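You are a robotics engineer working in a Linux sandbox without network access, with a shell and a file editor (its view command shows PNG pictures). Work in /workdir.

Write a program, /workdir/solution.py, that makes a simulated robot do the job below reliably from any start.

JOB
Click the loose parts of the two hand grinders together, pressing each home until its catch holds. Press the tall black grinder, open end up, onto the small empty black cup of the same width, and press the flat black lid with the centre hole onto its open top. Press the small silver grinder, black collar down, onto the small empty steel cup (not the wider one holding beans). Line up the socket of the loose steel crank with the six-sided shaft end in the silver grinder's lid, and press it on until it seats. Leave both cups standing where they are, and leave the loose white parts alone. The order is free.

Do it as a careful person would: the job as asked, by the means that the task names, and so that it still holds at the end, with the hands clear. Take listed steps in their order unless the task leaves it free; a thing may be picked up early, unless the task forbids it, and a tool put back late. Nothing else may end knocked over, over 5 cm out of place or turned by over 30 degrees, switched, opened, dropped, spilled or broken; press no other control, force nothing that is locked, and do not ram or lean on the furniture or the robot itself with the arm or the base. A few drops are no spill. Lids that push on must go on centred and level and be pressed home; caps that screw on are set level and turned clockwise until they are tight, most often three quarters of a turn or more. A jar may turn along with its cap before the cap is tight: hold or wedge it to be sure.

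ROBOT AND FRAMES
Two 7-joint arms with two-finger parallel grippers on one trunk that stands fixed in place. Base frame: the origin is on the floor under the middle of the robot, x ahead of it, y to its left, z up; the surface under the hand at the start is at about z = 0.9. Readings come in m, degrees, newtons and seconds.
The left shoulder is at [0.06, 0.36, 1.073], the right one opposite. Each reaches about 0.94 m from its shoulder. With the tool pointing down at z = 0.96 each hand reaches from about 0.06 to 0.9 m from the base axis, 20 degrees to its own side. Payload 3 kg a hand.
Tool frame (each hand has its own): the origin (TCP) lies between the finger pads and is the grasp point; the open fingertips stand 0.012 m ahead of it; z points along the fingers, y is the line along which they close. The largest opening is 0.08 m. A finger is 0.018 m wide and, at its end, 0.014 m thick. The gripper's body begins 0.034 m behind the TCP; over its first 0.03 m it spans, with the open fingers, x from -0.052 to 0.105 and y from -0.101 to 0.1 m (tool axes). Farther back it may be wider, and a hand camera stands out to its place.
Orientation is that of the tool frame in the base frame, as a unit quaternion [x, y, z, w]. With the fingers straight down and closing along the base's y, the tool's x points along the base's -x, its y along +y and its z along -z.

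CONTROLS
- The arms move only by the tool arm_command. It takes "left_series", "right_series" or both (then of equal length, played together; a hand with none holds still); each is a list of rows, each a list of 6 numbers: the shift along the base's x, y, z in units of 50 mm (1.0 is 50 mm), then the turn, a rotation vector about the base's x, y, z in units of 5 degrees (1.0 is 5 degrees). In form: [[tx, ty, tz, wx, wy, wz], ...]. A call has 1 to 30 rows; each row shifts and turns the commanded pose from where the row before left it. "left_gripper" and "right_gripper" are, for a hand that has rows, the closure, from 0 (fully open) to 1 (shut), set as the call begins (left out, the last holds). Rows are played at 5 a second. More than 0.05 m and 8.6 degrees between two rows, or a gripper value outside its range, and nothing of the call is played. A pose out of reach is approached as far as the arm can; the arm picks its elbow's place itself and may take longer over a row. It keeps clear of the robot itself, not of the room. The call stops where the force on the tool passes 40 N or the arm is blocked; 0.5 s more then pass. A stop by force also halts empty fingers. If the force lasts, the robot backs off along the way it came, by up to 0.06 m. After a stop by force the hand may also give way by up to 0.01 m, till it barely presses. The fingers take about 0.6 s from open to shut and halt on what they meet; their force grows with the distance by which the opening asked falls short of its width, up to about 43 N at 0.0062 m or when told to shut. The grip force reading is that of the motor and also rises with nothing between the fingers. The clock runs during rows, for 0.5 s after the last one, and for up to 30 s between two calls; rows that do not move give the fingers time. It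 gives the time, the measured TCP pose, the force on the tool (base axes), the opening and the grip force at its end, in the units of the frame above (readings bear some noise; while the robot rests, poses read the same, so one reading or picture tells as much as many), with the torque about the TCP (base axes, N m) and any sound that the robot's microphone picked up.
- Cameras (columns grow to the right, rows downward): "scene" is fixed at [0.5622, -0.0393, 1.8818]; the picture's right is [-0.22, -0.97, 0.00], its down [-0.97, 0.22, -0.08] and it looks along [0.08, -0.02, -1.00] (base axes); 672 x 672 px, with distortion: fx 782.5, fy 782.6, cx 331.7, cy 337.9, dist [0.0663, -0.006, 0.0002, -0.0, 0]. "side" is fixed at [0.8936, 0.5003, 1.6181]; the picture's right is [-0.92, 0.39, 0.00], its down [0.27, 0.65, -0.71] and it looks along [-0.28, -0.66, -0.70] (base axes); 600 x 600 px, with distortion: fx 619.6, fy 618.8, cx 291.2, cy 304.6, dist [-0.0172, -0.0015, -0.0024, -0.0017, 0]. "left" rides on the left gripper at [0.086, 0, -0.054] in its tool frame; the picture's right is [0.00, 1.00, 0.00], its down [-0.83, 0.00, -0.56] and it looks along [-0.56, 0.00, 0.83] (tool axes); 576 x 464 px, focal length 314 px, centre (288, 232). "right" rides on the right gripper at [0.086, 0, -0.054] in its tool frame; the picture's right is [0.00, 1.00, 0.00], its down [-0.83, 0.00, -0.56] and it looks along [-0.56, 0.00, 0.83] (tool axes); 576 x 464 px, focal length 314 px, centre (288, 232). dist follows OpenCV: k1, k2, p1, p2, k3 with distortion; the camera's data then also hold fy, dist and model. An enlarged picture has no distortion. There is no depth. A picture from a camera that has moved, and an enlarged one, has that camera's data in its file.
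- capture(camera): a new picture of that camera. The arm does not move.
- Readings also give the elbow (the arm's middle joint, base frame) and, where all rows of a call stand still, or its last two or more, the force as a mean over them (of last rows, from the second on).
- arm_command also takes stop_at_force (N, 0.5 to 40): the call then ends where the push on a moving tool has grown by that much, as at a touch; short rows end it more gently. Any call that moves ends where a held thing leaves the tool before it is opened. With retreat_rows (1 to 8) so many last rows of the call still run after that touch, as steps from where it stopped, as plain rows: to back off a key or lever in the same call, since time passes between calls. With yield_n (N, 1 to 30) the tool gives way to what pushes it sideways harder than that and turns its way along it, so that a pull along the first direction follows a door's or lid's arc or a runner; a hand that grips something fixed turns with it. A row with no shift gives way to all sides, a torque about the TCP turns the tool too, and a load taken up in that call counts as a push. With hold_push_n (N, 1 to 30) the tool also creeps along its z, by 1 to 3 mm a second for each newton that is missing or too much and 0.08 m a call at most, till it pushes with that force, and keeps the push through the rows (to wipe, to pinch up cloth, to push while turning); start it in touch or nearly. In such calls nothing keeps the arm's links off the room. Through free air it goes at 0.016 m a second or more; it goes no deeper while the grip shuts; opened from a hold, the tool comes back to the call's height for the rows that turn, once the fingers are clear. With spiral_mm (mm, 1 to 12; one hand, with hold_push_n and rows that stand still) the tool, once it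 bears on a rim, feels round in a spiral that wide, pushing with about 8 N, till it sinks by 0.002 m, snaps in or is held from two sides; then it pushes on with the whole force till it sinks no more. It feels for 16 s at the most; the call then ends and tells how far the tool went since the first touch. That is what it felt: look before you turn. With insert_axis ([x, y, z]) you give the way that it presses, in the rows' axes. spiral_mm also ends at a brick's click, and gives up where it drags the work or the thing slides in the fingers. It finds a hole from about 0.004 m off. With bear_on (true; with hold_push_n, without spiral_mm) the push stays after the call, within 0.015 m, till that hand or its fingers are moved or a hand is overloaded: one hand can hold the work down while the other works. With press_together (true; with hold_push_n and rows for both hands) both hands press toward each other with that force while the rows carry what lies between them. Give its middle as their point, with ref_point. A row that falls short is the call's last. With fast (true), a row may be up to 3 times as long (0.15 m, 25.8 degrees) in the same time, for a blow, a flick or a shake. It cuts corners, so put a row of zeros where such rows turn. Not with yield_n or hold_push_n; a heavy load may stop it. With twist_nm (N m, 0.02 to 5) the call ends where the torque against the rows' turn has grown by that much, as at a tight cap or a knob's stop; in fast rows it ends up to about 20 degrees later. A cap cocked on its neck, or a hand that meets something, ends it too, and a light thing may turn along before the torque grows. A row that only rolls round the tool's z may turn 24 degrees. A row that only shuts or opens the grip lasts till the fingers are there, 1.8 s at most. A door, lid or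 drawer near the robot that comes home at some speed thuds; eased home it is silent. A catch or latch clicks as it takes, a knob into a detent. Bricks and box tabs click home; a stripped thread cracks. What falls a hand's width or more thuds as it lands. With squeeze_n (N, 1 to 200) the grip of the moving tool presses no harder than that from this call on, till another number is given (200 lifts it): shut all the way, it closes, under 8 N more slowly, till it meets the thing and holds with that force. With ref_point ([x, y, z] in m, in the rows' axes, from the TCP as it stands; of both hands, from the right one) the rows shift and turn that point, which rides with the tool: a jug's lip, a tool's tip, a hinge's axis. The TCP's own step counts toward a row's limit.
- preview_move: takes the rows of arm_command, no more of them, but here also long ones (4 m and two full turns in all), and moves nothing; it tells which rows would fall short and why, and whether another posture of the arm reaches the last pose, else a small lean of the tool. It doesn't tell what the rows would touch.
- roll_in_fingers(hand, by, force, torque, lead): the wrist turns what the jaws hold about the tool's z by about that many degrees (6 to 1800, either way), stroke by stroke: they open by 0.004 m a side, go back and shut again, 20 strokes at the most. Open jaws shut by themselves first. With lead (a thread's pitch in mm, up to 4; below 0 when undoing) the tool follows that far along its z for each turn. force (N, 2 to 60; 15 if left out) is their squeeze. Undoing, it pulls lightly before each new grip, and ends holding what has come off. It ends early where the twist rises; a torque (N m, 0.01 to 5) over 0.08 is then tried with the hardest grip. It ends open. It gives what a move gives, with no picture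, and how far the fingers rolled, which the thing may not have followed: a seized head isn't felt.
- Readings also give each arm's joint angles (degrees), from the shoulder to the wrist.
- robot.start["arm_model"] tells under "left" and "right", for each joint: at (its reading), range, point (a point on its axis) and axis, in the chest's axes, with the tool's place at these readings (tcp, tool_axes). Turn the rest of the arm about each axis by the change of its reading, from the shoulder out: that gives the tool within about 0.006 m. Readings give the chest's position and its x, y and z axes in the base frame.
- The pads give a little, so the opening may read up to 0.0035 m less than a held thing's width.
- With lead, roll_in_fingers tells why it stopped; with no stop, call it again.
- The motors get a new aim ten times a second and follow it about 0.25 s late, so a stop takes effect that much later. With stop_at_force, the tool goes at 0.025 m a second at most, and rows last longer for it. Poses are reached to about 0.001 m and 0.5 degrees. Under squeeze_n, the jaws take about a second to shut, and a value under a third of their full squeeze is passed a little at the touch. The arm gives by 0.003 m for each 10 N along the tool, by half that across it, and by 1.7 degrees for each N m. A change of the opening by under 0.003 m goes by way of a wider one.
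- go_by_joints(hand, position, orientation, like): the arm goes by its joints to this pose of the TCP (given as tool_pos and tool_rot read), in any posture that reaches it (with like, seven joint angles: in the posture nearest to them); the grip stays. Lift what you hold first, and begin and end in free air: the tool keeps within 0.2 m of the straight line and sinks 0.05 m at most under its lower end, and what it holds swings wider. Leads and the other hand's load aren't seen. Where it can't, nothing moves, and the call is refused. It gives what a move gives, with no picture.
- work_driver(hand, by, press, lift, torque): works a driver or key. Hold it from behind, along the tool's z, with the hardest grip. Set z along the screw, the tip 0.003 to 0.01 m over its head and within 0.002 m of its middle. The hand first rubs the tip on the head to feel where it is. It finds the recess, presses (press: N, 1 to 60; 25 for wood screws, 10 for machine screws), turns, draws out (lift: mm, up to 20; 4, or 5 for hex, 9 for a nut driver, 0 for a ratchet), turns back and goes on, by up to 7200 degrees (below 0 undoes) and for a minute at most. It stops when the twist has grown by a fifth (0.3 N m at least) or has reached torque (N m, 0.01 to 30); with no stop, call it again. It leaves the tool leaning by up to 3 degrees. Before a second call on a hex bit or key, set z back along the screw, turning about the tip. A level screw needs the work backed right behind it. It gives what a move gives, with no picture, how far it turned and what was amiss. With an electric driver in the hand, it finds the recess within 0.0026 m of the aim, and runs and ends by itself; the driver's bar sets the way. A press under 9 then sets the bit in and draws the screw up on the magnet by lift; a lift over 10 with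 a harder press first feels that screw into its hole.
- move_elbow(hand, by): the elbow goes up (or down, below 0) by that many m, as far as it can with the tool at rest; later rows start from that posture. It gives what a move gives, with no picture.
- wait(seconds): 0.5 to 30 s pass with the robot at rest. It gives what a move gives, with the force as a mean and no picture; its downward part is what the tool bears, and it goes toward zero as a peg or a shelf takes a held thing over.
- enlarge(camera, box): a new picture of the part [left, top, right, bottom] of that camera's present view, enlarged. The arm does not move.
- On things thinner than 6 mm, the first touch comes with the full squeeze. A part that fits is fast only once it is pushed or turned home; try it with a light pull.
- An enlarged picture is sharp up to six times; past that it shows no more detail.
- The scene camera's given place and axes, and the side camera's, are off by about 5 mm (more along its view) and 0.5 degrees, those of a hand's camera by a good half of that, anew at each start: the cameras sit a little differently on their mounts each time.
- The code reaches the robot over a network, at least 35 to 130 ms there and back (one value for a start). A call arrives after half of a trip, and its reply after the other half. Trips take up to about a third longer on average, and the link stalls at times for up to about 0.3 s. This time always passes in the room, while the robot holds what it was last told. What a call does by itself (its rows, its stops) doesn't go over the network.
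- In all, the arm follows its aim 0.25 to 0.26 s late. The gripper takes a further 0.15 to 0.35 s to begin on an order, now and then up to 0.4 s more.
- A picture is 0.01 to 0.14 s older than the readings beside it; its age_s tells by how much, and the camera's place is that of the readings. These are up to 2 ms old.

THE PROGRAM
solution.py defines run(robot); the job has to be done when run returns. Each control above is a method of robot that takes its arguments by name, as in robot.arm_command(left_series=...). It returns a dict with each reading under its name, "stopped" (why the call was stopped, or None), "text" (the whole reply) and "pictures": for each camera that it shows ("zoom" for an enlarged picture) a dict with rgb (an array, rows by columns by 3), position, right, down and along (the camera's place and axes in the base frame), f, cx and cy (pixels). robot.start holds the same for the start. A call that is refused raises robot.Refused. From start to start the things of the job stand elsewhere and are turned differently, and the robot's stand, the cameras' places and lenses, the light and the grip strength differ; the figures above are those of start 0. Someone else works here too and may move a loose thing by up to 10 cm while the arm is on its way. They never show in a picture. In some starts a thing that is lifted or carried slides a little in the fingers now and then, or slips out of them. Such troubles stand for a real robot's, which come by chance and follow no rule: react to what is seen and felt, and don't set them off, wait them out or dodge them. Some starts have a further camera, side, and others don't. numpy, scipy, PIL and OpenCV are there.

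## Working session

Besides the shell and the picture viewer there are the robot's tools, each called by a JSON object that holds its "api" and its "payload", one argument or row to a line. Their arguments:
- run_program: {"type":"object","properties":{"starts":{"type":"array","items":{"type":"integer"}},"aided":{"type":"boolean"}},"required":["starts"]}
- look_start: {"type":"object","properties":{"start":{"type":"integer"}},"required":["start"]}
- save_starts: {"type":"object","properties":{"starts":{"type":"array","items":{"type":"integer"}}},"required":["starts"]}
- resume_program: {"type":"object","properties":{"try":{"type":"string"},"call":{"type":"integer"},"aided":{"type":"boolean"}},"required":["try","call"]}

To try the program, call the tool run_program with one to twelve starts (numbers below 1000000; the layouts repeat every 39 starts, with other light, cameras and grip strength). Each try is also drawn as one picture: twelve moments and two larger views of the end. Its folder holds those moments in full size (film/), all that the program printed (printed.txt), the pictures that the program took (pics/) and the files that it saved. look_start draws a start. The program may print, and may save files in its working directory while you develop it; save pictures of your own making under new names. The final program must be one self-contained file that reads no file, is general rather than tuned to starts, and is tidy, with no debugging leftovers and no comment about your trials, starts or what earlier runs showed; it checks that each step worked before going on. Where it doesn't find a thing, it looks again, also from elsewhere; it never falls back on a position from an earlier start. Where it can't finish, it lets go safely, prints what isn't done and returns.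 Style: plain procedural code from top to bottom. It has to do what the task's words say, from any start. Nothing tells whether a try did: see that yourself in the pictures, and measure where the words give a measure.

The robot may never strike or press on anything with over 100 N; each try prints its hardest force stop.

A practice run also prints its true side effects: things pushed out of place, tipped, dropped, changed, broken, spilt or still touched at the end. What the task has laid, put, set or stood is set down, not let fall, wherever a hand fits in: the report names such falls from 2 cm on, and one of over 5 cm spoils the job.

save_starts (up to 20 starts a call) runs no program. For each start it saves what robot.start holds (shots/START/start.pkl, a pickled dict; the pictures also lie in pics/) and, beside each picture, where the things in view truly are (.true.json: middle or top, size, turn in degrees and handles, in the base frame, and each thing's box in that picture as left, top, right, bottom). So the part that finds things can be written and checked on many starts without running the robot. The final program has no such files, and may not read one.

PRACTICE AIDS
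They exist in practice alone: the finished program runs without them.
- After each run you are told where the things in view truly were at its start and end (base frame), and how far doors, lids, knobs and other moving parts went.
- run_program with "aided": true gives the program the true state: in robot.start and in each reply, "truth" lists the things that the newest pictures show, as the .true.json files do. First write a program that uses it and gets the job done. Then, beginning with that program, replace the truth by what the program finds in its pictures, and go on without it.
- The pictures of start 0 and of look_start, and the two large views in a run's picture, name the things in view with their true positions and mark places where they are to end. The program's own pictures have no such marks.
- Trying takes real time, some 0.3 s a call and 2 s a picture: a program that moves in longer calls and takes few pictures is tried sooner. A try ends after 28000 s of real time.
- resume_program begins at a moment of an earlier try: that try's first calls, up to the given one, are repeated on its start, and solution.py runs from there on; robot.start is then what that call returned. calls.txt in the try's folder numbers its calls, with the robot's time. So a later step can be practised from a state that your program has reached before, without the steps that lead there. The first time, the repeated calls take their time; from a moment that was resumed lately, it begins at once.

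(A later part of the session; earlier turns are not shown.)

```bash
cd /workdir; cat src/b_see.py
```

```text
# ---------------------------------------------------------------- pictures

def mounted(view, mount):
    """Place and axes of the camera of a view; a hand camera's follow from the tool and its mount."""
    if view["hand"] is None:
        return view["position"], np.array([view["right"], view["down"], view["along"]]).T
    place, axes = view["tool"]
    tilt = Rotation.from_rotvec(mount[3:]).as_matrix()
    return place + axes @ (CAMERA_PLACE + mount[:3]), axes @ tilt @ CAMERA_AXES


def camera_of(view):
    return mounted(view, state["mount"].get(view["hand"]))


def project(view, points):
    """Pixels (column, row) at which the points show; those behind the camera land far outside."""
    place, axes = camera_of(view)
    local = (np.asarray(points) - place) @ axes
    flat = local[..., :2] / np.maximum(local[..., 2:], 1e-4)
    if view.get("dist") is not None:
        square = np.minimum((flat ** 2).sum(-1, keepdims=True), 1)
        flat = flat * (1 + view["dist"][0] * square + view["dist"][1] * square ** 2)
    return flat * [view["f"], view.get("fy", view["f"])] + [view["cx"] - 0.5, view["cy"] - 0.5]


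def onto_plane(view, pixels, height, camera=None):
    """Where the sight lines through the pixels of a hand camera meet a level plane."""
    place, axes = camera or camera_of(view)
    flat = (pixels - [view["cx"] - 0.5, view["cy"] - 0.5]) / view["f"]
    rays = np.c_[flat, np.ones(len(flat))] @ axes.T
    return place + rays * (height - place[2]) / rays[:, 2:]


def as_view(reply, picture, hand):
    state["truth"] = reply.get("truth")  #DBG
    listen(reply)
    view = dict(picture, hand=hand, tool=tool_pose(hand) if hand else None)
    keep(view)  #DBG
    return with_maps(view)


def with_maps(view):
    """Add brightness, greyness (high on steel, below zero on wood) and woodiness to a view."""
    red, green, blue = cv2.split(cv2.GaussianBlur(view["rgb"].astype(np.float32), (0, 0), 0.8))
    view["light"] = (red + green + blue) / 3
    view["grey"] = blue - 0.55 * red
    view["wood"] = (red - blue) / (red + 25)
    view["edges"] = edge_field(view["rgb"])
    return view


def capture(robot, camera):
    reply = robot.capture(camera=camera)
    return as_view(reply, reply["pictures"][camera], camera if camera in HANDS else None)


def close_up(robot, hand, points, margin):
    """An enlarged picture from the hand's camera that takes in the points and a margin round them."""
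    points = (np.reshape(points, (-1, 1, 3)) + margin * np.vstack([np.eye(3), -np.eye(3)])).reshape(-1, 3)
    plain = dict(state["lens"][hand], hand=hand, tool=tool_pose(hand))
    size = np.array(plain["rgb"].shape[1::-1], float)
    pixels = np.clip(project(plain, points), 0, size)
    half = size / 2 * np.clip((np.ptp(pixels, axis=0) / size).max(), 1 / 6, 0.95)
    middle = np.clip((pixels.min(0) + pixels.max(0)) / 2, half, size - half)
    reply = robot.enlarge(camera=hand, box=[float(edge) for edge in np.r_[middle - half, middle + half]])
    return as_view(reply, reply["pictures"]["zoom"], hand)


def close_up_of(robot, hand, outline, place, axes, margin):
    """An enlarged picture of a thing that is thought to have that pose."""
    eye = (camera_of({"hand": hand, "tool": tool_pose(hand)})[0] - place) @ axes
    return close_up(robot, hand, place + outline(eye)[:, 0] @ axes.T, margin)


def sample(image, pixels):
    """The image's values at the pixels, NaN outside of it."""
    return ndimage.map_coordinates(image, [pixels[..., 1], pixels[..., 0]], order=1, cval=np.nan)


def edges_across(view, image, points, outward, span):
    """Per point, the pixel within span along outward where the image falls most, and that fall."""
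    start = project(view, points)
    way = project(view, points + 0.0005 * outward) - start
    scale = np.linalg.norm(way, axis=1, keepdims=True) / 0.0005
    reach = np.maximum(span * scale, 2.5)
    steps = np.arange(-reach.max() - 3, reach.max() + 3, 0.25)
    lines = start[:, None] + steps[:, None] * (way / scale / 0.0005)[:, None]
    fall = -4 * np.nan_to_num(ndimage.gaussian_filter1d(sample(image, lines), 3, axis=1, order=1))
    fall[np.abs(steps) > reach] = 0
    best = fall.argmax(1)
    return lines[np.arange(len(best)), best], fall.max(1)


# ---------------------------------------------------------------- fitting outlines

def edge_field(rgb):
    """Per pixel, twice the angle of the edge there as a vector, of length near 1 on any clear edge."""
    image = cv2.GaussianBlur(np.sqrt(rgb.astype(np.float32) + 10), (0, 0), 0.9)
    field = -((cv2.Sobel(image, cv2.CV_32F, 1, 0) + 1j * cv2.Sobel(image, cv2.CV_32F, 0, 1)) ** 2).sum(2)
    strength = np.abs(field)
    floor = 8 * np.median(strength) + 0.5
    field = field / np.sqrt((strength + floor) * (cv2.dilate(strength, np.ones((5, 5))) + floor))
    return np.dstack([field.real, field.imag]).astype(np.float32)


def ring_edges(radius, height, count=48, eye=None):
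    """Edges (point, direction) round the z axis; with an eye, those on the wall that it faces."""
    outward = circle([0, 0, 0], 1, count)
    edges = np.stack([radius * outward + height * UP, np.cross(UP, outward)], 1)
    return edges if eye is None else edges[outward @ eye > radius + 0.15 * np.linalg.norm(eye[:2])]


def line_edges(corners, step):
    """Edges (point, direction) along straight lines through the corners."""
    edges = []
    for start, end in zip(np.array(corners), np.array(corners[1:])):
        length = np.linalg.norm(end - start)
        count = max(1, round(length / step))
        edges += [[start + (end - start) * (index + 0.5) / count, (end - start) / length] for index in range(count)]
    return np.array(edges)


def wall_edges(radius, low, high, eye, step=0.004):
    """The two straight outlines of a round wall, as the eye sees them."""
    ahead, aside = np.arctan2(eye[1], eye[0]), np.arccos(radius / max(np.linalg.norm(eye[:2]), radius))
    feet = [radius * np.array([np.cos(angle), np.sin(angle), 0]) for angle in (ahead - aside, ahead + aside)]
    return np.vstack([line_edges([foot + low * UP, foot + high * UP], step) for foot in feet])


def top_edges(name):
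    return np.vstack([ring_edges(radius, 0, 40) for radius in TOP_RINGS[name]])


def hexagon_edges(eye):
    """The shaft's end, with a corner on the x axis."""
    return line_edges(circle([0, 0, 0], SHAFT_CORNER, 6)[[0, 1, 2, 3, 4, 5, 0]], 0.0007)


def crank_edges(eye):
    sides = np.vstack([(CRANK_SIDE * [1, -1, 1])[::-1], CRANK_SIDE])
    edges = [ring_edges(CAP_RADIUS, 0, 30), line_edges(sides[3:-3], 0.0015),
             line_edges(sides[:4], 0.004), line_edges(sides[-4:], 0.004)]
    if eye[2] < -eye[0]:   # from low behind, the socket's wall and the knob's ends show
        edges += [wall_edges(SOCKET_RADIUS, -TIP["crank"], -0.005, eye, 0.0015),
                  ring_edges(SOCKET_RADIUS, -TIP["crank"], 36, eye)]
        edges += [line_edges([end * [1, -1, 1], end], 0.001) for end in CRANK_RIDGES]
    edges = np.vstack(edges)
    sight = (edges[:, 0] - eye) / np.linalg.norm(edges[:, 0] - eye, axis=1, keepdims=True)
    return edges[np.abs((sight * edges[:, 1]).sum(1)) < 0.98]


def edges_of(name, eye):
    """The edges that the eye sees of a thing, in the thing's frame."""
    if name == "crank":
        return crank_edges(eye)
    edges = [ring_edges(radius, -depth, 64, eye) for radius, depth in SIDE_RINGS.get(name, ())]
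    if "grinder" in name:
        return np.vstack(edges + [wall_edges(RADIUS, -RISE[name], -0.03, eye), ring_edges(RADIUS, 0, 64, eye)])
    return np.vstack(edges + [top_edges(name)])


def edge_scores(view, field, edges, places, axes):
    """For each pose, how well the edges lie on edges of the picture, from -1 to 1."""
    points, ways = (edges[:, part] @ axes.transpose(0, 2, 1) for part in (0, 1))
    pixels = project(view, places[:, None] + points)
    way = (project(view, places[:, None] + points + 0.0005 * ways) - pixels) @ [1, 1j]
    way = (way / (np.abs(way) + 1e-9)) ** 2
    seen = cv2.remap(field, np.clip(pixels, -9, 9999).astype(np.float32), None, cv2.INTER_LINEAR)
    return (seen[..., 0] * way.real + seen[..., 1] * way.imag).mean(1)


def fit_outline(views, outline, place, axes, spread, frame=np.eye(3)):
    """The pose at which the outline fits the views best, its score, and the score of the pose given.

    outline(eye) gives a thing's edges in its own frame. The search covers spread: three
    shifts and three turns about the thing's origin, both in the axes of the frame.
    """
    random, spread = np.random.default_rng(0), np.array(spread, float)
    eyes = [(camera_of(view)[0] - place) @ axes for view in views]
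    outlines = [outline(eye) for eye in eyes]
    fields = {blur: [cv2.GaussianBlur(view["edges"], (0, 0), 0.3 + blur * view["f"] / np.linalg.norm(eye))
                     for view, eye in zip(views, eyes)] for blur in (0.0008, 0.0004, 0.0002, 0.0)}

    def poses(trials):
        change = trials * spread
        turns = Rotation.from_rotvec(change[:, 3:] @ frame.T, degrees=True).as_matrix()
        return place + change[:, :3] @ frame.T, turns @ axes

    def worth(trials, blur):
        scores = np.mean([edge_scores(*one, *poses(trials)) for one in zip(views, fields[blur], outlines)], 0)
        return scores * (1 - 0.01 * (trials ** 2).sum(1))

    def refined(trials):
        for blur in np.repeat(list(fields), 5):
            best = trials[np.argsort(-worth(trials, blur))[:20]]
            first, second, third = best[random.integers(0, len(best), (3, 150))]
            noise = random.normal(0, 1, (150, 6)) * (0.002 + 20 * blur) * random.uniform(0, 2, (150, 1))
            trials = np.vstack([best, first + 0.7 * (second - third) + noise * (spread > 0)])
        return best[0]

    found = [np.zeros(6), refined(random.normal(0, 0.05, (200, 6)) * (spread > 0))]
    trials = random.uniform(-1, 1, (3000, 6)) * (spread > 0)
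    trials = trials[np.argsort(-worth(trials, max(fields)))]
    while len(found) < 5 and len(trials):
        near = np.linalg.norm((trials - trials[0]) * spread / np.repeat([0.004, 8], 3), axis=1) < 1
        found.append(refined(trials[near]))
        trials = trials[~near]
    scores = worth(np.array(found), 0.0)
    places, turns = poses(np.array(found))
    return places[scores.argmax()], turns[scores.argmax()], scores.max(), scores[0]


# ---------------------------------------------------------------- measuring round tops

def trace_rim(view, name, guess, search):
    """Pixels on the outline of the round top that is within search of the guess, or None."""
    place = fit_outline([view], lambda eye: top_edges(name), guess, np.eye(3), [search, search, 0, 0, 0, 0])[0]
    fit = np.r_[place[:2], RADIUS]
    outward = circle([0, 0, 0], 1)
    for span in (0.0018, 0.001, 0.0006):
        pixels, fall = edges_across(view, view["grey"], np.r_[fit[:2], guess[2]] + fit[2] * outward, outward, span)
        flat = onto_plane(view, pixels, guess[2])[:, :2]

        def misses(fit):
            return (np.linalg.norm(flat - fit[:2], axis=1) - fit[2]) * (fall > 1.5)

        fit = least_squares(misses, fit, loss="cauchy", f_scale=0.0001, x_scale=0.001).x
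    good = (fall > 1.5) & (np.abs(misses(fit)) < 0.0002)
    print("   rim", view.get("id"), (fit * 1000).round(2), good.mean().round(2))  #DBG
    return pixels[good] if good.mean() > 0.55 and abs(fit[2] - RADIUS) < 0.0018 else None


def rim_misses(traces, rim, mount=None):
    """How far the traced pixels lie off a level circle (x, y, z, radius), as the cameras see it."""
    misses = []
    for view, pixels in traces:
        camera = camera_of(view) if mount is None else mounted(view, mount)
        out = onto_plane(view, pixels, rim[2], camera) - rim[:3]
        sight = (rim[:3] - camera[0]) / np.linalg.norm(rim[:3] - camera[0])
        away = np.linalg.norm(out, axis=1)
        misses.append((away - rim[3]) * np.sqrt(1 - (out @ sight / away) ** 2) / np.sqrt(len(pixels)))
    return np.concatenate(misses)


def viewpoints(hand, spot, headings=range(-180, 180, 20), leans=range(-45, 31, 15)):
    """Tool poses, in reach and in free air, from which the camera sees the spot past the fingers."""
    columns, found = obstacles(), []
    for heading in headings:
        for lean in leans:
            axes = attitude(bearing(hand, spot) + heading, lean)
            for distance, angle in ((0.15, 44), (0.17, 34), (0.2, 20), (0.24, 36)):
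                sight = axes @ [-np.sin(np.radians(angle)), 0, np.cos(np.radians(angle))]
                place = spot - distance * sight - axes @ CAMERA_PLACE
                if -sight[2] < 0.6 or not in_reach(hand, place, axes):
                    continue
                line = np.c_[spot + 0.01 * UP - np.linspace(0.05, distance, 8)[:, None] * sight, np.full(8, 0.024)]
                if clearance(hand, place, axes, columns) > 0.02 and gap_to(columns, line) > 0:
                    found.append({"pose": (place, axes), "sight": sight, "distance": distance,
                                  "slant": np.degrees(np.arccos(min(1, -sight[2]))),
                                  "angles": tool_angles(hand, place, axes), "angle": angle})
    return found


def best_viewpoints(hand, spot, heading):
    """A steep viewpoint, and a second one from another side near the heading the hand will need."""
    found = viewpoints(hand, spot)
    if not found:
        raise RuntimeError("no viewpoint is in reach")
    first = min(found, key=lambda one: one["slant"] + 200 * one["distance"] + 0.05 * abs(one["angles"][0] - heading))

    def cost(one):
        apart = np.degrees(np.arccos(np.clip(one["sight"] @ first["sight"], -1, 1)))
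        return (3 * max(0, 28 - apart) + 0.5 * one["slant"] + 200 * one["distance"]
                + 0.3 * abs(one["angles"][0] - heading))

    return [first, min(found, key=cost)]


def look_at_rim(robot, hand, name, viewpoint, guess, search):
    travel(robot, hand, *viewpoint["pose"])
    view = close_up(robot, hand, circle(guess, RADIUS, 12), search + 0.004)
    pixels = trace_rim(view, name, guess, search)
    if pixels is None:
        return None
    flat = onto_plane(view, pixels, guess[2])
    fit = least_squares(lambda fit: np.linalg.norm(flat[:, :2] - fit[:2], axis=1) - fit[2],
                        np.r_[guess[:2], RADIUS], x_scale=0.001).x
    guess[:2] = fit[:2]
    return view, pixels


def standing_height(name):
    """How high over the table a thing's origin is, be it loose or home on its seat."""
    return standing_height(SEAT[name]) + RISE[name] if name in SEAT.keys() - state["loose"] else HEIGHT[name]


def measure_top(robot, hand, name, heading):
    """Measure the middle of a thing's round top from two sides; raises if it is not there."""
    thing = state["things"][name]
    guess, traces = thing["place"].copy(), []
    for viewpoint in best_viewpoints(hand, guess, heading):
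        traces.append(look_at_rim(robot, hand, name, viewpoint, guess, 0.004 if traces else 0.015))
        if traces[-1] is None:
            raise RuntimeError(f"the {name} is not where it was seen")
    fit = least_squares(lambda rim: rim_misses(traces, rim), np.r_[guess, RADIUS], x_scale=0.001)
    print("   top", name, (fit.x * 1000).round(2), (np.linalg.norm(fit.fun) * 1000).round(3))  #DBG
    if np.linalg.norm(fit.fun) > 0.0006 or abs(fit.x[3] - RADIUS) > 0.0008 or abs(fit.x[2] - guess[2]) > 0.003:
        raise RuntimeError(f"the {name} does not look as it should")
    state["tables"].append(fit.x[2] - standing_height(name))
    state["table"] = np.median(state["tables"])
    thing["place"] = np.r_[fit.x[:2], state["table"] + standing_height(name)]
    return [view for view, _ in traces]


def measure_shaft(views):
    """Find how the six-sided shaft end in the silver grinder's lid is turned."""
    thing = state["things"]["silver grinder"]
    _, thing["axes"], score, _ = fit_outline(views, hexagon_edges, thing["place"] - SHAFT_DEPTH * UP, np.eye(3),
                                             [0.0005, 0.0005, 0, 0, 0, 31])
    print("   shaft", Rotation.from_matrix(thing["axes"]).as_rotvec(degrees=True)[2].round(1), round(score, 2), [t["yaw"] for t in state["truth"] or [] if t["name"] == "small coffee grinder"])  #DBG
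    if score < 0.3:
        raise RuntimeError("the shaft end does not show clearly")
    thing["shaft known"] = True


def measure_crank(robot, hand, heading):
    """Measure how the crank lies, from two sides; raises if it is not there."""
    thing, views = state["things"]["crank"], []
    for viewpoint in best_viewpoints(hand, thing["place"] + 0.02 * thing["axes"][:, 0], heading):
        travel(robot, hand, *viewpoint["pose"])
        views.append(close_up_of(robot, hand, crank_edges, thing["place"], thing["axes"], 0.018))
        spread = [0.015, 0.015, 0, 0, 0, 12] if len(views) == 1 else [0.002, 0.002, 0.002, 0, 0, 1]
        thing["place"], thing["axes"], score, _ = fit_outline(views, crank_edges, thing["place"], thing["axes"], spread)
        print("   crank", (thing["place"] * 1000).round(2), Rotation.from_matrix(thing["axes"]).as_euler("ZYX", degrees=True).round(1), round(score, 2))  #DBG
        if score < 0.5:
            raise RuntimeError("the crank is not where it was seen")


def calibrate(robot, hand):
    """Find how the camera truly sits on the hand, from views all round a thing's round top."""
    options = {name: [one for one in viewpoints(hand, thing["place"]) if one["slant"] < 46]
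               for name, thing in state["things"].items()
               if name != "crank" and not any(SEAT[part] == name for part in SEAT.keys() - state["loose"])}
    name = max(options, key=lambda name: len(options[name]))
    guess, found = state["things"][name]["place"].copy(), options[name]
    if len(found) < 7:
        raise RuntimeError(f"too few viewpoints round the {name}")
    traits = np.array([np.r_[one["pose"][1].ravel(), one["angle"] / 30, one["distance"] / 0.1] for one in found])
    chosen = [0]
    while len(chosen) < 7:
        chosen.append(np.linalg.norm(traits[:, None] - traits[chosen], axis=2).min(1).argmax())
    traces = []
    for viewpoint in sorted((found[index] for index in chosen), key=lambda one: WRIST_SIGN[hand] * one["angles"][0]):
        traces.append(look_at_rim(robot, hand, name, viewpoint, guess, 0.012 if any(traces) else 0.02))
    traces = [one for one in traces if one]
    if len(traces) < 6:
        raise RuntimeError(f"the {name} is not where it was seen")
    weights = np.repeat([0.0001 / 0.003, 0.0001 / 0.005], 3)
    fit = least_squares(lambda x: np.r_[rim_misses(traces, x[:4], x[4:]), x[4:] * weights],
                        np.r_[guess, RADIUS, np.zeros(6)], x_scale=0.001)
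    print("   cal", hand, name, (fit.x * 1000).round(2), (np.linalg.norm(fit.fun) * 1000).round(3))  #DBG
    if np.linalg.norm(fit.fun) > 0.0007 or abs(fit.x[3] - RADIUS) > 0.0008:
        raise RuntimeError(f"the views of the {name} do not agree")
    state["mount"][hand] = fit.x[4:]
    state["calibrated"].add(hand)
    state["things"][name]["place"] = fit.x[:3]


def level_grid(low, high, height, cell):
    """Points on a level plane; x grows along the columns and y down the rows."""
    x, y = np.meshgrid(np.arange(low[0], high[0], cell), np.arange(low[1], high[1], cell))
    return np.stack([x, y, np.full_like(x, height)], -1)
```

```bash
cd /workdir; cat src/d_work.py
```

```text
# ---------------------------------------------------------------- choosing a grip

def fingertip(lean, inset):
    """A point on the fingertips' end, in the tool frame, that nears their lowest edge as the tool leans."""
    return np.array([np.clip(lean * 0.0004, inset - FINGER_WIDTH / 2, FINGER_WIDTH / 2 - inset), 0, FINGERTIP])


def grips_of(name):
    """The tool's poses in the part's frame from which the jaws hold it well and leave its joint free."""
    if "grinder" in name:
        return [(-0.018 * UP, attitude(0, lean)) for lean in range(0, 36, 5)]
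    target, leans = ([0, 0, -0.0068], range(-45, 16, 5)) if name == "lid" else ([0.002, 0, -0.0055], range(-25, 41, 5))
    return [(target - attitude(0, lean) @ fingertip(lean, 0.002), attitude(0, lean)) for lean in leans]


def lean_of(axes):
    return np.degrees(np.arcsin(-axes[2, 0]))


def tool_for(grip, place, axes):
    """The tool's pose at which a part in this grip has the given pose."""
    return place + axes @ grip[0], axes @ grip[1]


def grip_on(tool, place, axes):
    return (tool[0] - place) @ axes, axes.T @ tool[1]


def held_pose(hand):
    (place, axes), grip = tool_pose(hand), state["held"][hand]["grip"]
    return place - axes @ grip[1].T @ grip[0], axes @ grip[1].T


def load_of(name, grip):
    """Balls in the tool frame that cover a part in this grip."""
    if name == "crank":
        balls = CRANK_BALLS
    elif name == "lid":
        balls = np.c_[circle(-0.006 * UP, 0.015, 8), np.full(8, 0.009)]
    else:
        balls = np.array([[0, 0, -depth, 0.025] for depth in np.linspace(0.015, HEIGHT[name] - 0.02, 6)])
    return placed(balls, -grip[0] @ grip[1], grip[1].T)


def cheapest(hand, name, grip, place, turns, columns, load=None):
    """Of the ways the part may be turned at a place, the one that suits the arm best: (cost, axes)."""
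    best = (np.inf, None)
    for axes in turns:
        low, tool_axes = tool_for(grip, place, axes)
        high = low + 0.045 * UP
        if not in_reach(hand, high, tool_axes) or not in_reach(hand, low, tool_axes):
            continue
        room = min(clearance(hand, spot, tool_axes, columns, WIDTH[name] + 0.02, load) for spot in (low, high))
        twist = abs(tool_angles(hand, low, tool_axes)[0] - bearing(hand, low))
        cost = 3000 * max(0, 0.025 - room) + 0.03 * twist + 300 * max(0, stretch(hand, high, tool_axes) - 0.66)
        if room > 0.003 and cost < best[0]:
            best = (cost, axes)
    return best


ANY_TURN = [turn("z", heading) for heading in range(0, 360, 12)]


def home_of(name):
    """Where the part's origin is once it is pressed home."""
    return state["things"][SEAT[name]]["place"] + RISE[name] * UP


def best_pick(hand, name, grip):
    thing = state["things"][name]
    return cheapest(hand, name, grip, thing["place"], [thing["axes"]] if name == "crank" else ANY_TURN,
                    obstacles(without=[name]))


def best_put(hand, name, grip):
    shaft = state["things"][SEAT[name]]["axes"]
    turns = [shaft @ turn("z", heading) for heading in range(0, 360, 60)] if name == "crank" else ANY_TURN
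    return cheapest(hand, name, grip, home_of(name), turns, obstacles(without=[name, SEAT[name]]),
                    load_of(name, grip))


def best_rest(hand, name, grip, place):
    turns = [axes @ turn("y", CRANK_PITCH) for axes in ANY_TURN] if name == "crank" else ANY_TURN
    return cheapest(hand, name, grip, place, turns, obstacles(without=[name]), load_of(name, grip))


def plan(name, hands=HANDS, aside=None):
    """The hand, grip and turns with which the part is best brought to its seat, or to a place aside."""
    plans = []
    for hand in hands:
        for grip in grips_of(name):
            cost, pick = best_pick(hand, name, grip)
            if pick is not None:
                put_cost, put = best_put(hand, name, grip) if aside is None else best_rest(hand, name, grip, aside)
                plans.append({"name": name, "hand": hand, "grip": grip, "pick": pick, "put": put, "aside": aside,
                              "cost": cost + put_cost + 0.4 * abs(lean_of(grip[1]))})
    return min((one for one in plans if one["put"] is not None), key=lambda one: one["cost"], default=None)


def cost_after(choice):
    """What the choice and the cheapest way to finish after it cost together."""
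    name, things, loose = choice["name"], state["things"], state["loose"]
    place = home_of(name) if choice["aside"] is None else choice["aside"]
    state["things"] = {**things, name: {"place": place, "axes": choice["put"]}}
    state["loose"] = loose - {name} if choice["aside"] is None else loose
    early_crank = 20 * (name == "crank" and bool(state["loose"]))
    cost = choice["cost"] + early_crank + best_choice()[0]
    state["things"], state["loose"] = things, loose
    return cost


def best_choice():
    """The cost of the cheapest order for the loose parts, and the plan for the first of them."""
    choices = [plan(name) for name in sorted(state["loose"]) if SEAT[name] not in state["loose"]]
    costs = [(cost_after(choice), choice) for choice in choices if choice]
    return min(costs, key=lambda one: one[0], default=(1000 * len(state["loose"]), None))


def free_places(name):
    """Places with room round them for the part to stand, on the table between the things; the best first."""
    ground, columns = np.array(state["ground"]), obstacles(without=[name])
    spots = np.random.default_rng(0).dirichlet(np.full(len(ground), 0.4), 600) @ ground
    room = (np.linalg.norm(spots[:, None] - columns[:, :2], axis=2) - columns[:, 2]).min(1)
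    worth = np.minimum(room, 0.12) - 0.1 * np.linalg.norm(spots - home_of(name)[:2], axis=1)
    places = []
    for spot in spots[np.argsort(-worth)]:
        if all(np.linalg.norm(spot - place[:2]) > 0.08 for place in places):
            places.append(np.r_[spot, state["table"] + HEIGHT[name]])
    return places


def next_choice():
    """The plan for the next move: a part to its seat or, where it would be hemmed in, to a free place."""
    costs = [best_choice()]
    if costs[0][0] > 150:
        choices = [plan(name, aside=place) for name in sorted(state["loose"]) for place in free_places(name)[:2]]
        costs += [(cost_after(choice) + 50, choice) for choice in choices if choice]
    cost, choice = min(costs, key=lambda one: one[0])
    if not choice:
        raise RuntimeError("no loose part can be reached")
    print("PLAN", choice["name"], choice["hand"], round(lean_of(choice["grip"][1])), round(choice["cost"]), round(cost), choice["aside"])  #DBG
    return choice


# ---------------------------------------------------------------- taking a part

def look_again(robot, hand, name):
    """Follow a thing that is a little off its known place, and say if it was; raises if it is gone."""
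    thing = state["things"][name]

    def outline(eye):
        if name in state["loose"]:
            return edges_of(name, eye)
        return np.vstack([top_edges(name), wall_edges(RADIUS, -0.012, 0, eye)])

    view = close_up_of(robot, hand, outline, thing["place"], thing["axes"], 0.012)
    place, axes, score, stay = fit_outline([view], outline, thing["place"], thing["axes"],
                                           [0.012, 0.012, 0, 0, 0, 6 * (name == "crank")])
    print("   again", name, view["id"], ((place - thing["place"]) * 1000).round(2), round(angle_between(axes, thing["axes"]), 1), round(score, 2), round(stay, 2))  #DBG
    if score < 0.2:
        raise RuntimeError(f"the {name} is no longer where it was")
    moved = np.linalg.norm(place - thing["place"]) > (0.003 if name in state["loose"] else 0.0013) and stay < 0.6 * score
    if moved:
        thing["place"], thing["axes"] = place, axes
    if name == "silver grinder" and name not in state["loose"] and (moved or not thing.get("shaft known")):
        measure_shaft([view])
        return True
    return moved


def grasp(robot, hand, name, grip, axes, aside=None):
    """Close the jaws on the part below them, which is turned as the axes say, and lift it."""
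    thing = state["things"][name]
    place, tool_axes = tool_for(grip, thing["place"], axes)
    if lower(robot, hand, tool_pose(hand)[0][2] - place[2] - 0.003, 6, step=0.005):
        raise RuntimeError(f"the fingers met something on their way to the {name}")
    settle(robot, hand, place, tool_axes)
    set_jaws(robot, hand, 0)
    if abs(opening_of(hand) - WIDTH[name]) > 0.003:
        set_jaws(robot, hand, WIDTH[name] + 0.02)
        raise RuntimeError(f"the jaws did not close on the {name}")
    place, tool_axes = grip_on(tool_pose(hand), thing["place"], axes)
    grip = place * [1, 0, 1], attitude(0, lean_of(tool_axes))
    held = {"name": name, "grip": grip, "balls": load_of(name, grip), "aside": aside, "skew": (np.zeros(3), np.eye(3))}
    state["held"][hand] = held
    del state["things"][name]
    place, axes, _, _ = fit_held(robot, hand, 0.001, 1)
    held["skew"] = grip_on((place, axes), *held_pose(hand))
    lift(robot, hand, 0.03)
    check_load(hand)


def take(robot, choice):
    """Go over the part, see that it is still there, and take it up as planned."""
    name, hand = choice["name"], choice["hand"]
    place, axes = tool_for(choice["grip"], state["things"][name]["place"], choice["pick"])
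    travel(robot, hand, place + 0.045 * UP, axes)
    set_jaws(robot, hand, WIDTH[name] + 0.02)
    if look_again(robot, hand, name):
        raise RuntimeError(f"the {name} has moved")
    grasp(robot, hand, name, choice["grip"], choice["pick"], choice["aside"])


def fetch(robot, choice):
    """Measure a part and its seat, and take the part up."""
    name, hand = choice["name"], choice["hand"]
    park(robot, HANDS[hand == "left"])
    set_jaws(robot, hand, 0.08)
    if hand not in state["calibrated"]:
        calibrate(robot, hand)
    heading = tool_angles(hand, *tool_for(choice["grip"], state["things"][name]["place"], choice["pick"]))[0]
    if choice["aside"] is None:
        views = measure_top(robot, hand, SEAT[name], heading)
        if name == "crank":
            measure_shaft(views)
    if name == "crank":
        measure_crank(robot, hand, heading)
    else:
        measure_top(robot, hand, name, heading)
    choice = plan(name, [hand], choice["aside"])
    if not choice:
        raise RuntimeError(f"no grip on the {name} is in reach")
    take(robot, choice)


def fit_held(robot, hand, slide, tilt):
    """Fit the held part's outline, skewed as the camera saw it when it was taken, to a new picture."""
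    held = state["held"][hand]
    (place, axes), (skew_place, skew_axes) = held_pose(hand), held["skew"]

    def outline(eye):
        return edges_of(held["name"], eye) @ skew_axes.T + [skew_place, np.zeros(3)]

    view = close_up_of(robot, hand, outline, place, axes, slide + 0.002)
    fit = fit_outline([view], outline, place, axes, [slide, 0.0003, slide, 0.2, tilt, 0.2], tool_pose(hand)[1])
    slide = fit[0] - TIP[held["name"]] * fit[1][:, 2] - place + TIP[held["name"]] * axes[:, 2]  #DBG
    print("   grip", held["name"], view["id"], "tip", (slide @ axes * 1000).round(2), "turn", Rotation.from_matrix(axes.T @ fit[1]).as_rotvec(degrees=True).round(1), round(fit[2], 2), round(fit[3], 2), true_grip(hand))  #DBG
    return fit


def check_grip(robot, hand):
    """See how the part sits in the fingers; if it has slid, take its new grip and return True."""
    held = state["held"][hand]
    place, axes, score, stay = fit_held(robot, hand, 0.01, 15)
    if stay > 0.8 * score:
        return False
    print("SLID")  #DBG
    held["grip"] = grip_on(tool_pose(hand), place, axes)
    held["balls"] = load_of(held["name"], held["grip"])
    return True


# ---------------------------------------------------------------- making a joint

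def bring(robot, hand):
    """Carry the part over its seat and check both once more; return how the part is to be turned."""
    held = state["held"][hand]
    name = held["name"]
    for _ in range(4):
        _, axes = best_put(hand, name, held["grip"])
        if axes is None:
            break
        place, tool_axes = tool_for(held["grip"], home_of(name), axes)
        aside = -0.04 * max(0, tool_axes[2, 0]) * tool_axes[:, 0] * [1, 1, 0]
        travel(robot, hand, place + aside + (TIP[name] - RISE[name] + 0.03) * UP, tool_axes)
        if not check_grip(robot, hand) and not look_again(robot, hand, SEAT[name]):
            return axes
    put_down(robot, hand)
    raise RuntimeError(f"the {name} cannot be brought to its seat in this grip")


def tip_offset(hand):
    """Where the held part's leading end is against its place at home."""
    name, (place, axes) = state["held"][hand]["name"], held_pose(hand)
    return place - TIP[name] * (axes[:, 2] - UP) - home_of(name)


def feel_in(robot, hand, axes, clicks):
    """Sink the part into its seat and say whether it went in.

    Each landing on the rim makes that spot an unlikely place for the opening, and the
    next try goes where the opening is then most likely to be.
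    """
    held = state["held"][hand]
    name, grip = held["name"], held["grip"]
    way = TIP[name] - RISE[name]
    tip = (-TIP[name] * UP - grip[0]) @ grip[1]
    spots = level_grid([-0.003, -0.003], [0.00305, 0.00305], 0, 0.0001)
    odds, above = (1 + (spots ** 2).sum(2) / 0.0007 ** 2) ** -2, way + 0.004
    for _ in range(14):
        aim = spots.reshape(-1, 3)[ndimage.gaussian_filter(odds, 4).argmax()]
        settle(robot, hand, *tool_for(grip, home_of(name) + aim + above * UP, axes), point=tip)
        if not creep(robot, hand, above + 0.006):
            raise RuntimeError(f"the {name} found no seat under it")
        landing = tip_offset(hand)
        print("FEEL", name, (aim * 1000).round(1), (landing * 1000).round(1))  #DBG
        if state["clicks"] > clicks or landing[2] < 0.6 * way:
            return True
        odds *= 1 - 0.85 * np.exp(-(np.linalg.norm((spots - landing)[..., :2], axis=2) / 0.0006) ** 4)
        above = max(landing[2], way - 0.001) + 0.0025
        lift(robot, hand, 0.003)
    return False


def press(robot, hand, clicks, forces, way):
    """Press straight down, harder each time, till more than so many clicks have been heard."""
    for force in forces:
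        lower(robot, hand, way + 0.0006 * force, force)
        print("PRESS", force, (tool_pose(hand)[0] * 1000).round(1), state["clicks"] - clicks)  #DBG
        if state["clicks"] > clicks:
            return True
    return False


def release(robot, hand):
    """Open the jaws, note where the part stays, and rise clear of it."""
    name, (place, axes) = state["held"][hand]["name"], held_pose(hand)
    state["things"][name] = {"place": place, "axes": axes if name == "crank" else np.eye(3)}
    state["held"][hand] = None
    set_jaws(robot, hand, WIDTH[name] + 0.02)
    lift(robot, hand, 0.04 if "grinder" in name else 0.02)


def put_down(robot, hand):
    """Set the held part down on a free place of the table."""
    held = state["held"][hand]
    name = held["name"]
    for place in [held["aside"]] * (held["aside"] is not None) + free_places(name):
        _, axes = best_rest(hand, name, held["grip"], place)
        if axes is not None:
            break
    else:
        raise RuntimeError(f"there is no free place for the {name}")
    for _ in range(3):
        travel(robot, hand, *tool_for(held["grip"], place + 0.015 * UP, axes))
        if not check_grip(robot, hand):
            break
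    creep(robot, hand, 0.03)
    release(robot, hand)


def press_with_fingertips(robot, hand, name, clicks):
    """Push a part that is already in its seat the rest of the way, with shut fingers on its middle."""
    axes = state["aim"][hand][1]
    place = state["things"][name]["place"] - axes @ fingertip(lean_of(axes), 0)
    set_jaws(robot, hand, 0)
    settle(robot, hand, place + 0.006 * UP, axes)
    home = press(robot, hand, clicks, (12, 20, 30), 0.012)
    print("HOME", name, ((tool_pose(hand)[0] + axes @ fingertip(lean_of(axes), 0) - home_of(name)) * 1000).round(1), home)  #DBG
    lift(robot, hand, 0.03)
    return home


def press_home(robot, hand, axes, clicks):
    """Press the part that has entered its seat and let it go; if it does not click, hold it again."""
    name, grip = state["held"][hand]["name"], state["held"][hand]["grip"]
    if press(robot, hand, clicks, (12, 20, 30) if "grinder" in name else (8,), 0.008):
        release(robot, hand)
        return True
    print("LEFT", name, (tip_offset(hand) * 1000).round(1))  #DBG
    if "grinder" in name or tip_offset(hand)[2] > 0.5 * (TIP[name] - RISE[name]):
        return False
    release(robot, hand)
    if press_with_fingertips(robot, hand, name, clicks):
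        return True
    set_jaws(robot, hand, WIDTH[name] + 0.02)
    grasp(robot, hand, name, grip, axes)
    return False


def fit_in(robot, hand):
    """Bring the held part to its seat and press it in till its catch clicks."""
    name = state["held"][hand]["name"]
    for _ in range(3):
        axes, clicks = bring(robot, hand), state["clicks"]
        if feel_in(robot, hand, axes, clicks) and press_home(robot, hand, axes, clicks):
            state["things"][name]["place"][2] = home_of(name)[2]
            state["loose"].remove(name)
            print("DONE", name)  #DBG
            return
        lift(robot, hand, 0.025)
    put_down(robot, hand)
    raise RuntimeError(f"the {name} did not go home")
```

```bash
cd /workdir; cat src/x_aid.py src/dbg.py src/x_t4.py; cat ed.py lg.sh res.py dv.py hv.py
```

```text
NAMES={'tall grinder catch cup':'black cup','small grinder catch cup':'steel cup','tall grinder lid':'lid','tall coffee grinder':'black grinder','small grinder lid':'silver grinder'}
def from_truth(truth):
    for t in truth or []:
        n=NAMES.get(t['name'])
        if n and not any(h and h['name']==n for h in state['held'].values()):
            state['things'][n]={'place':np.array([*t['centre'][:2],t['foot_top_z'][1]]),'axes':np.eye(3),'tilt':t['tilt']}
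        if t['name']=='small grinder crank handle' and not any(h and h['name']=='crank' for h in state['held'].values()):
            A=turn('ZY',[t['yaw'],t['tilt']])
            state['things']['crank']={'place':np.array(t['centre'])+A@[-0.049,0,0.0035],'axes':A,'tilt':t['tilt']-11}
def init(robot):
    state.update(reply=robot.start,mount={h:np.zeros(6) for h in HANDS},table=0.9,things={},held={h:None for h in HANDS},clicks=0,clutter=np.zeros((0,4)),calibrated=set(),loose=set(SEAT),tables=[])
    state['aim']={h:tool_pose(h) for h in HANDS}
    state['lens']=robot.start['pictures']
    from_truth(robot.start['truth'])
def survey(robot,first):
    for h in HANDS: park(robot,h)
    for c in ('scene','side'):
        if c in state['lens']: capture(robot,c); from_truth(state['truth'])
    for h in HANDS:
        if state['held'][h]: continue
        set_jaws(robot,h,0.08)
        s=np.sign(SHOULDER[h][1])
        for p,l,hd in (([0.5,0.36*s,1.27],0,-15*s),([0.6,0.1*s,1.24],-12,0))[:2 if first else 1]:
            travel(robot,h,within_reach(h,np.array(p),attitude(hd,l)),attitude(hd,l)); capture(robot,h); from_truth(state['truth'])
        park(robot,h)
    if first:
        state['ground']=[t['place'][:2] for t in state['things'].values()]
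        g=state['things']['black grinder']['place']
        state['clutter']=np.array([[g[0]-0.111,g[1]+0.445,0.055,1.125],[g[0]-0.12,g[1]-0.57,0.056,0.983],[g[0]+0.24,g[1]+0.16,0.03,0.96],[g[0]+0.133,g[1]-0.106,0.022,0.92],[g[0]+0.13,g[1]-0.16,0.03,0.91],[g[0]+0.18,g[1]+0.35,0.09,0.92]])
    print('SURVEY',{n:(t['place'].round(3).tolist(),t.get('tilt')) for n,t in state['things'].items()})
def run(robot):
    init(robot)
    for k in range(6):
        try:
            survey(robot,k==0)
            if any(abs(t.get('tilt',0))>15 for t in state['things'].values()): print('FALLEN'); break
            while state['loose']:
                if not any(state['held'].values()): fetch(robot,next_choice())
                h='left' if state['held']['left'] else 'right'
                (fit_in if state['held'][h]['aside'] is None else put_down)(robot,h)
            break
        except RuntimeError as e:
            print('ERR',e)
    for h in HANDS: park(robot,h)
    capture(robot,'scene')
    print('END',state['loose'],state['clicks'],' '*3000)
import pickle, os  #DBG
np.set_printoptions(precision=4, suppress=True, linewidth=200)  #DBG
def trace(hand, r, options):  #DBG
    extra = [l[:150] for l in r['text'].split('\n') if not l.startswith(('time_s', 'left_', 'right_', 'chest', 'stopped')) and 'joints allow' not in l]  #DBG
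    print(f"{r['time_s']:.1f}", hand[0], *r[hand + '_tool_pos'], tool_angles(hand, *tool_pose(hand)).round(1), 'F', *r[hand + '_contact_force'], 'T', *r[hand + '_torque'], 'g', r[hand + '_finger_gap'], 'e', ((tool_pose(hand)[0] - state['aim'][hand][0]) * 1000).round(1), options or '', (r['stopped'] or '')[:330], extra or '')  #DBG
def keep(view):  #DBG
    state['n'] = state.get('n', 0) + 1  #DBG
    view['id'] = state['n']  #DBG
    d = dict(view, truth=state['truth'], mount={k: v.copy() for k, v in state['mount'].items()}, table=state['table'], time=state['reply']['time_s'], held=pickle.loads(pickle.dumps(state['held'])), things=pickle.loads(pickle.dumps(state['things'])), gap=view['hand'] and opening_of(view['hand']))  #DBG
    d['rest'] = {k: state[k] for k in ('loose', 'clutter', 'ground', 'tables', 'calibrated') if k in state}  #DBG
    d['rgb'] = cv2.imencode('.png', view['rgb'])[1]  #DBG
    pickle.dump(d, open(f"view_{state['n']:03d}.pkl", 'wb'))  #DBG
TN={'black grinder':'tall coffee grinder','silver grinder':'small coffee grinder','lid':'tall grinder lid','crank':'small grinder crank handle'}  #DBG
def true_grip(hand):  #DBG
    p, A = held_pose(hand)  #DBG
    return [('TRUE', ((np.array(t['centre']) - p) @ A * 1000).round(1), t.get('yaw'), t.get('tilt')) for t in state['truth'] or [] if t['name'] == TN[state['held'][hand]['name']]]  #DBG
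def show(robot, hand, name):  #DBG
    for t in state['truth'] or []:  #DBG
        if t['name'] == TN[name]: print('   TRUE', name, state['n'], t['centre'], t.get('yaw'), t.get('tilt'))  #DBG
def peek(robot,hand):
    r=robot.capture(camera=hand); listen(r); state['truth']=r.get('truth'); return state['truth']
def rel(hand,name,truth):
    p,A=tool_pose(hand)
    for t in truth:
        if t['name']==TN[name]: return np.array(t['centre'])-p,t['tilt'],np.array(t['centre'])
    return np.full(3,np.nan),None,np.full(3,np.nan)
def run(robot):
    init(robot)
    for h in HANDS: park(robot,h)
    from_truth(robot.capture(camera='scene')['truth'])
    T=state['things']
    g=T['black grinder']['place']
    for n,o in (('silver grinder',(-.02,-.26)),('lid',(-.04,.27)),('crank',(-.15,-.188))):
        T.setdefault(n,{'place':np.array([g[0]+o[0],g[1]+o[1],0.9+HEIGHT[n]]),'axes':turn('ZY',[90,11.4]) if n=='crank' else np.eye(3)})
    T['crank']={'place':np.array([g[0]-.15,g[1]-.188,0.9152]),'axes':turn('ZY',[90,11.4])}
    state['clutter']=np.array([[g[0]-0.111,g[1]+0.445,0.055,1.125],[g[0]-0.12,g[1]-0.57,0.056,0.983],[g[0]+0.24,g[1]+0.16,0.03,0.96]])
    for name,hand,want in (('black grinder','left',10),('lid','left',-20),('silver grinder','right',0),('crank','right',0)):
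      try:
        park(robot,HANDS[hand=='left'])
        opts=[(best_pick(hand,name,gr),gr) for gr in grips_of(name)]
        (c,axes),grip=min(opts,key=lambda o:o[0][0]+0.4*abs(lean_of(o[1][1])-want))
        if axes is None: print('Q',name,'no grip'); continue
        th=T[name]; place,A=tool_for(grip,th['place'],axes)
        travel(robot,hand,place+0.045*UP,A); set_jaws(robot,hand,WIDTH[name]+0.02)
        r=rel(hand,name,peek(robot,hand))
        if np.linalg.norm((r[2]-th['place'])[:2]-([0,0.047] if name=='crank' else 0))>0.005: print('Q',name,'MOVED',r[2],th['place']); continue
        move(robot,hand,[(place,A)],step=0.01); set_jaws(robot,hand,0)
        state['held'][hand]={'name':name,'grip':grip,'balls':load_of(name,grip)}; del T[name]
        r0=rel(hand,name,peek(robot,hand)); out=[]
        for tag,off in (('lift',[0,0,0.03]),('carry',[-0.1,0.05*np.sign(-place[1]),0.17]),('back',[0,0,0.02])):
            t0=state['reply']['time_s']
            st=move(robot,hand,[(place+[0,0,0.17],A)]*(tag!='lift')+[(place+off,A)],step=0.035 if tag!='lift' else 0.01)
            r=rel(hand,name,peek(robot,hand))
            out.append(f"{tag} {((r[0]-r0[0])*1000).round().astype(int).tolist()} {r[1]}" if opening_of(hand)>0.005 else f"{tag} OUT at {(tool_pose(hand)[0]-place).round(3)}")
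            if opening_of(hand)<0.005: break
        if opening_of(hand)>0.005:
            lower(robot,hand,0.025,3); set_jaws(robot,hand,WIDTH[name]+0.02); lift(robot,hand,0.04)
        else:
            state['held'][hand]=None; lift(robot,hand,0.04); park(robot,hand); tr=robot.capture(camera='scene')['truth']
            out.append(str([(t['centre'],t['yaw'],t['tilt']) for t in tr if t['name']==TN[name]])+str(th['place']))
        state['held'][hand]=None; T[name]=th
        print('Q',name[:6],round(lean_of(grip[1])),' | '.join(out))
      except Exception as e: print('Q',name,'ERR',e); break
    print(' '*3000)
import re
def sub(path,old,new,count=1):
    s=open(path).read()
    assert old in s,(path,old[:60])
    open(path,'w').write(s.replace(old,new,count))
def redef(path,name,new):
    s=open(path).read()
    start=re.search(r'^def '+name+r'\(',s,re.M).start()
    end=re.search(r'\n\n\n(?=\S)|\Z',s[start:]).start()+start
    if new.strip(): s=s[:start]+new.strip('\n')+(s[end:] if end<len(s) else '\n')
    else: s=s[:start]+s[end:].lstrip('\n')
    open(path,'w').write(s)
A,B,C,D,E=['/workdir/src/'+n+'.py' for n in ('a_base','b_see','c_find','d_work','e_run')]
# the non-motion lines of a run's print-out
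grep -v '^[0-9.]* [lr] ' runs/$1/printed.txt | grep -v '^$' | grep -v '^   rim\|^SURVEY' | sed 's/array//; s/  */ /g; s/ grinder//; s/\[ /[/g' | cut -c1-${2:-150}
# python3 res.py RUN VIEW [extra.py]: prints the call to resume at, and builds a solution that restores the state of that view
import sys,pickle,re,subprocess
run,vid=sys.argv[1],int(sys.argv[2])
f=f'/workdir/runs/{run}/view_{vid:03d}.pkl'; d=pickle.load(open(f,'rb'))
calls=[l.split() for l in open(f'/workdir/runs/{run}/calls.txt') if l[0].isdigit()]
c=[x for x in calls if x[3]=='arm_command' and float(x[1])<=d['time']+0.051][-1]
print('resume',run,'call',c)
subprocess.run('sh build.sh',shell=True)
s=open('solution.py').read()+f'''
def init(robot):
    d=pickle.load(open({f!r},'rb'))
    state.update(reply=robot.start,mount=d['mount'],table=d['table'],things=d['things'],held=d['held'],clicks=0,calibrated={{h for h in HANDS if d['mount'][h].any()}},tables=[d['table']],n=100,clutter=np.zeros((0,4)),loose=set(SEAT))
    state['ground']=[t['place'][:2] for t in d['things'].values()]
    state['loose']={{n for n in SEAT if n not in d['things'] or d['things'][n]['place'][2]<0.905+HEIGHT[n]}}
    state.update(d.get('rest',{{}}))
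    state['aim']={{h:tool_pose(h) for h in HANDS}}
    state['lens']={{h:robot.capture(camera=h)['pictures'][h] for h in HANDS}}
    state['resumed']=True
'''
if len(sys.argv)>3: s+=open(sys.argv[3]).read()
open('solution.py','w').write(s)
# loads the current sources into this namespace for offline work
import sys, glob, pickle, json, os
for _f in ('a_base','b_see','c_find','d_work'):
    if os.path.exists(f'/workdir/src/{_f}.py'): exec(''.join(l for l in open(f'/workdir/src/{_f}.py') if '#DBG' not in l or (os.environ.get('V') and 'print' in l)))
np.set_printoptions(precision=4,suppress=True,linewidth=200)
from mont import mont
def rundir(run): return f'/workdir/runs/{run}' if os.path.isdir(f'/workdir/runs/{run}') else glob.glob(f'/workdir/runs/{run}*')[0]
def getv(run,i=None):
    f=run if i is None else f'{rundir(run)}/view_{i:03d}.pkl'
    d=pickle.load(open(f,'rb')); d['rgb']=cv2.imdecode(d['rgb'],1)
    state.update(mount=d['mount'],table=d['table'],things=d['things'],held=d['held'])
    return with_maps(d)
def tru(d,name):
    for t in d['truth'] or []:
        if t['name']==name: return t
def oview(d,O,U,V,ur,vr,s=12,tick=5):
    u=np.arange(ur[0]*s,ur[1]*s)/s/1000; v=np.arange(vr[1]*s,vr[0]*s,-1)/s/1000
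    P=np.array(O)+u[None,:,None]*np.array(U)+v[:,None,None]*np.array(V)
    uv=project(d,P).astype(np.float32)
    im=cv2.remap(d['rgb'][:,:,::-1].copy(),uv[...,0],uv[...,1],cv2.INTER_CUBIC)
    for a in range(ur[0],ur[1]):
        if a%tick==0:
            cv2.putText(im,str(a),((a-ur[0])*s-8,12),0,.4,(255,0,0))
            for b in range(vr[0],vr[1]):
                if b%tick==0: cv2.circle(im,((a-ur[0])*s,(vr[1]-b)*s),1,(0,0,255),-1)
    for b in range(vr[0],vr[1]):
        if b%tick==0: cv2.putText(im,str(b),(0,(vr[1]-b)*s+4),0,.4,(255,0,0))
    return im
def draw(d,pts=(),pix=(),k=1):
    im=cv2.resize(d['rgb'][:,:,::-1].copy(),None,fx=k,fy=k,interpolation=cv2.INTER_CUBIC)
    for q,c in [(project(d,p),(255,0,255)) for p in pts]+[(p,(0,255,0)) for p in pix]:
        for u in np.reshape(q,(-1,2)):
            if np.isfinite(u).all() and np.abs(u).max()<1e4: cv2.circle(im,tuple(((u+.5)*k*16-8).astype(int).tolist()),16,c,-1,cv2.LINE_AA,4)
    cv2.putText(im,str(d.get('id')),(5,25),0,.8,(255,255,0),2)
    return im
from dv import *
def hp(d):
    (place,axes),grip=d['tool'],d['held'][d['hand']]['grip']
    return place-axes@grip[1].T@grip[0],axes@grip[1].T
if __name__=='__main__':
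  ims=[]
  for a in sys.argv[1:]:
    r,i=a.split(':'); d=getv(r,int(i)); P,A=hp(d); name=d['held'][d['hand']]['name']
    eye=(camera_of(d)[0]-P)@A
    ims.append(draw(d,[P+edges_of(name,eye)[:,0]@A.T],k=1))
  mont(ims,'v/m1.png',3,600)
```

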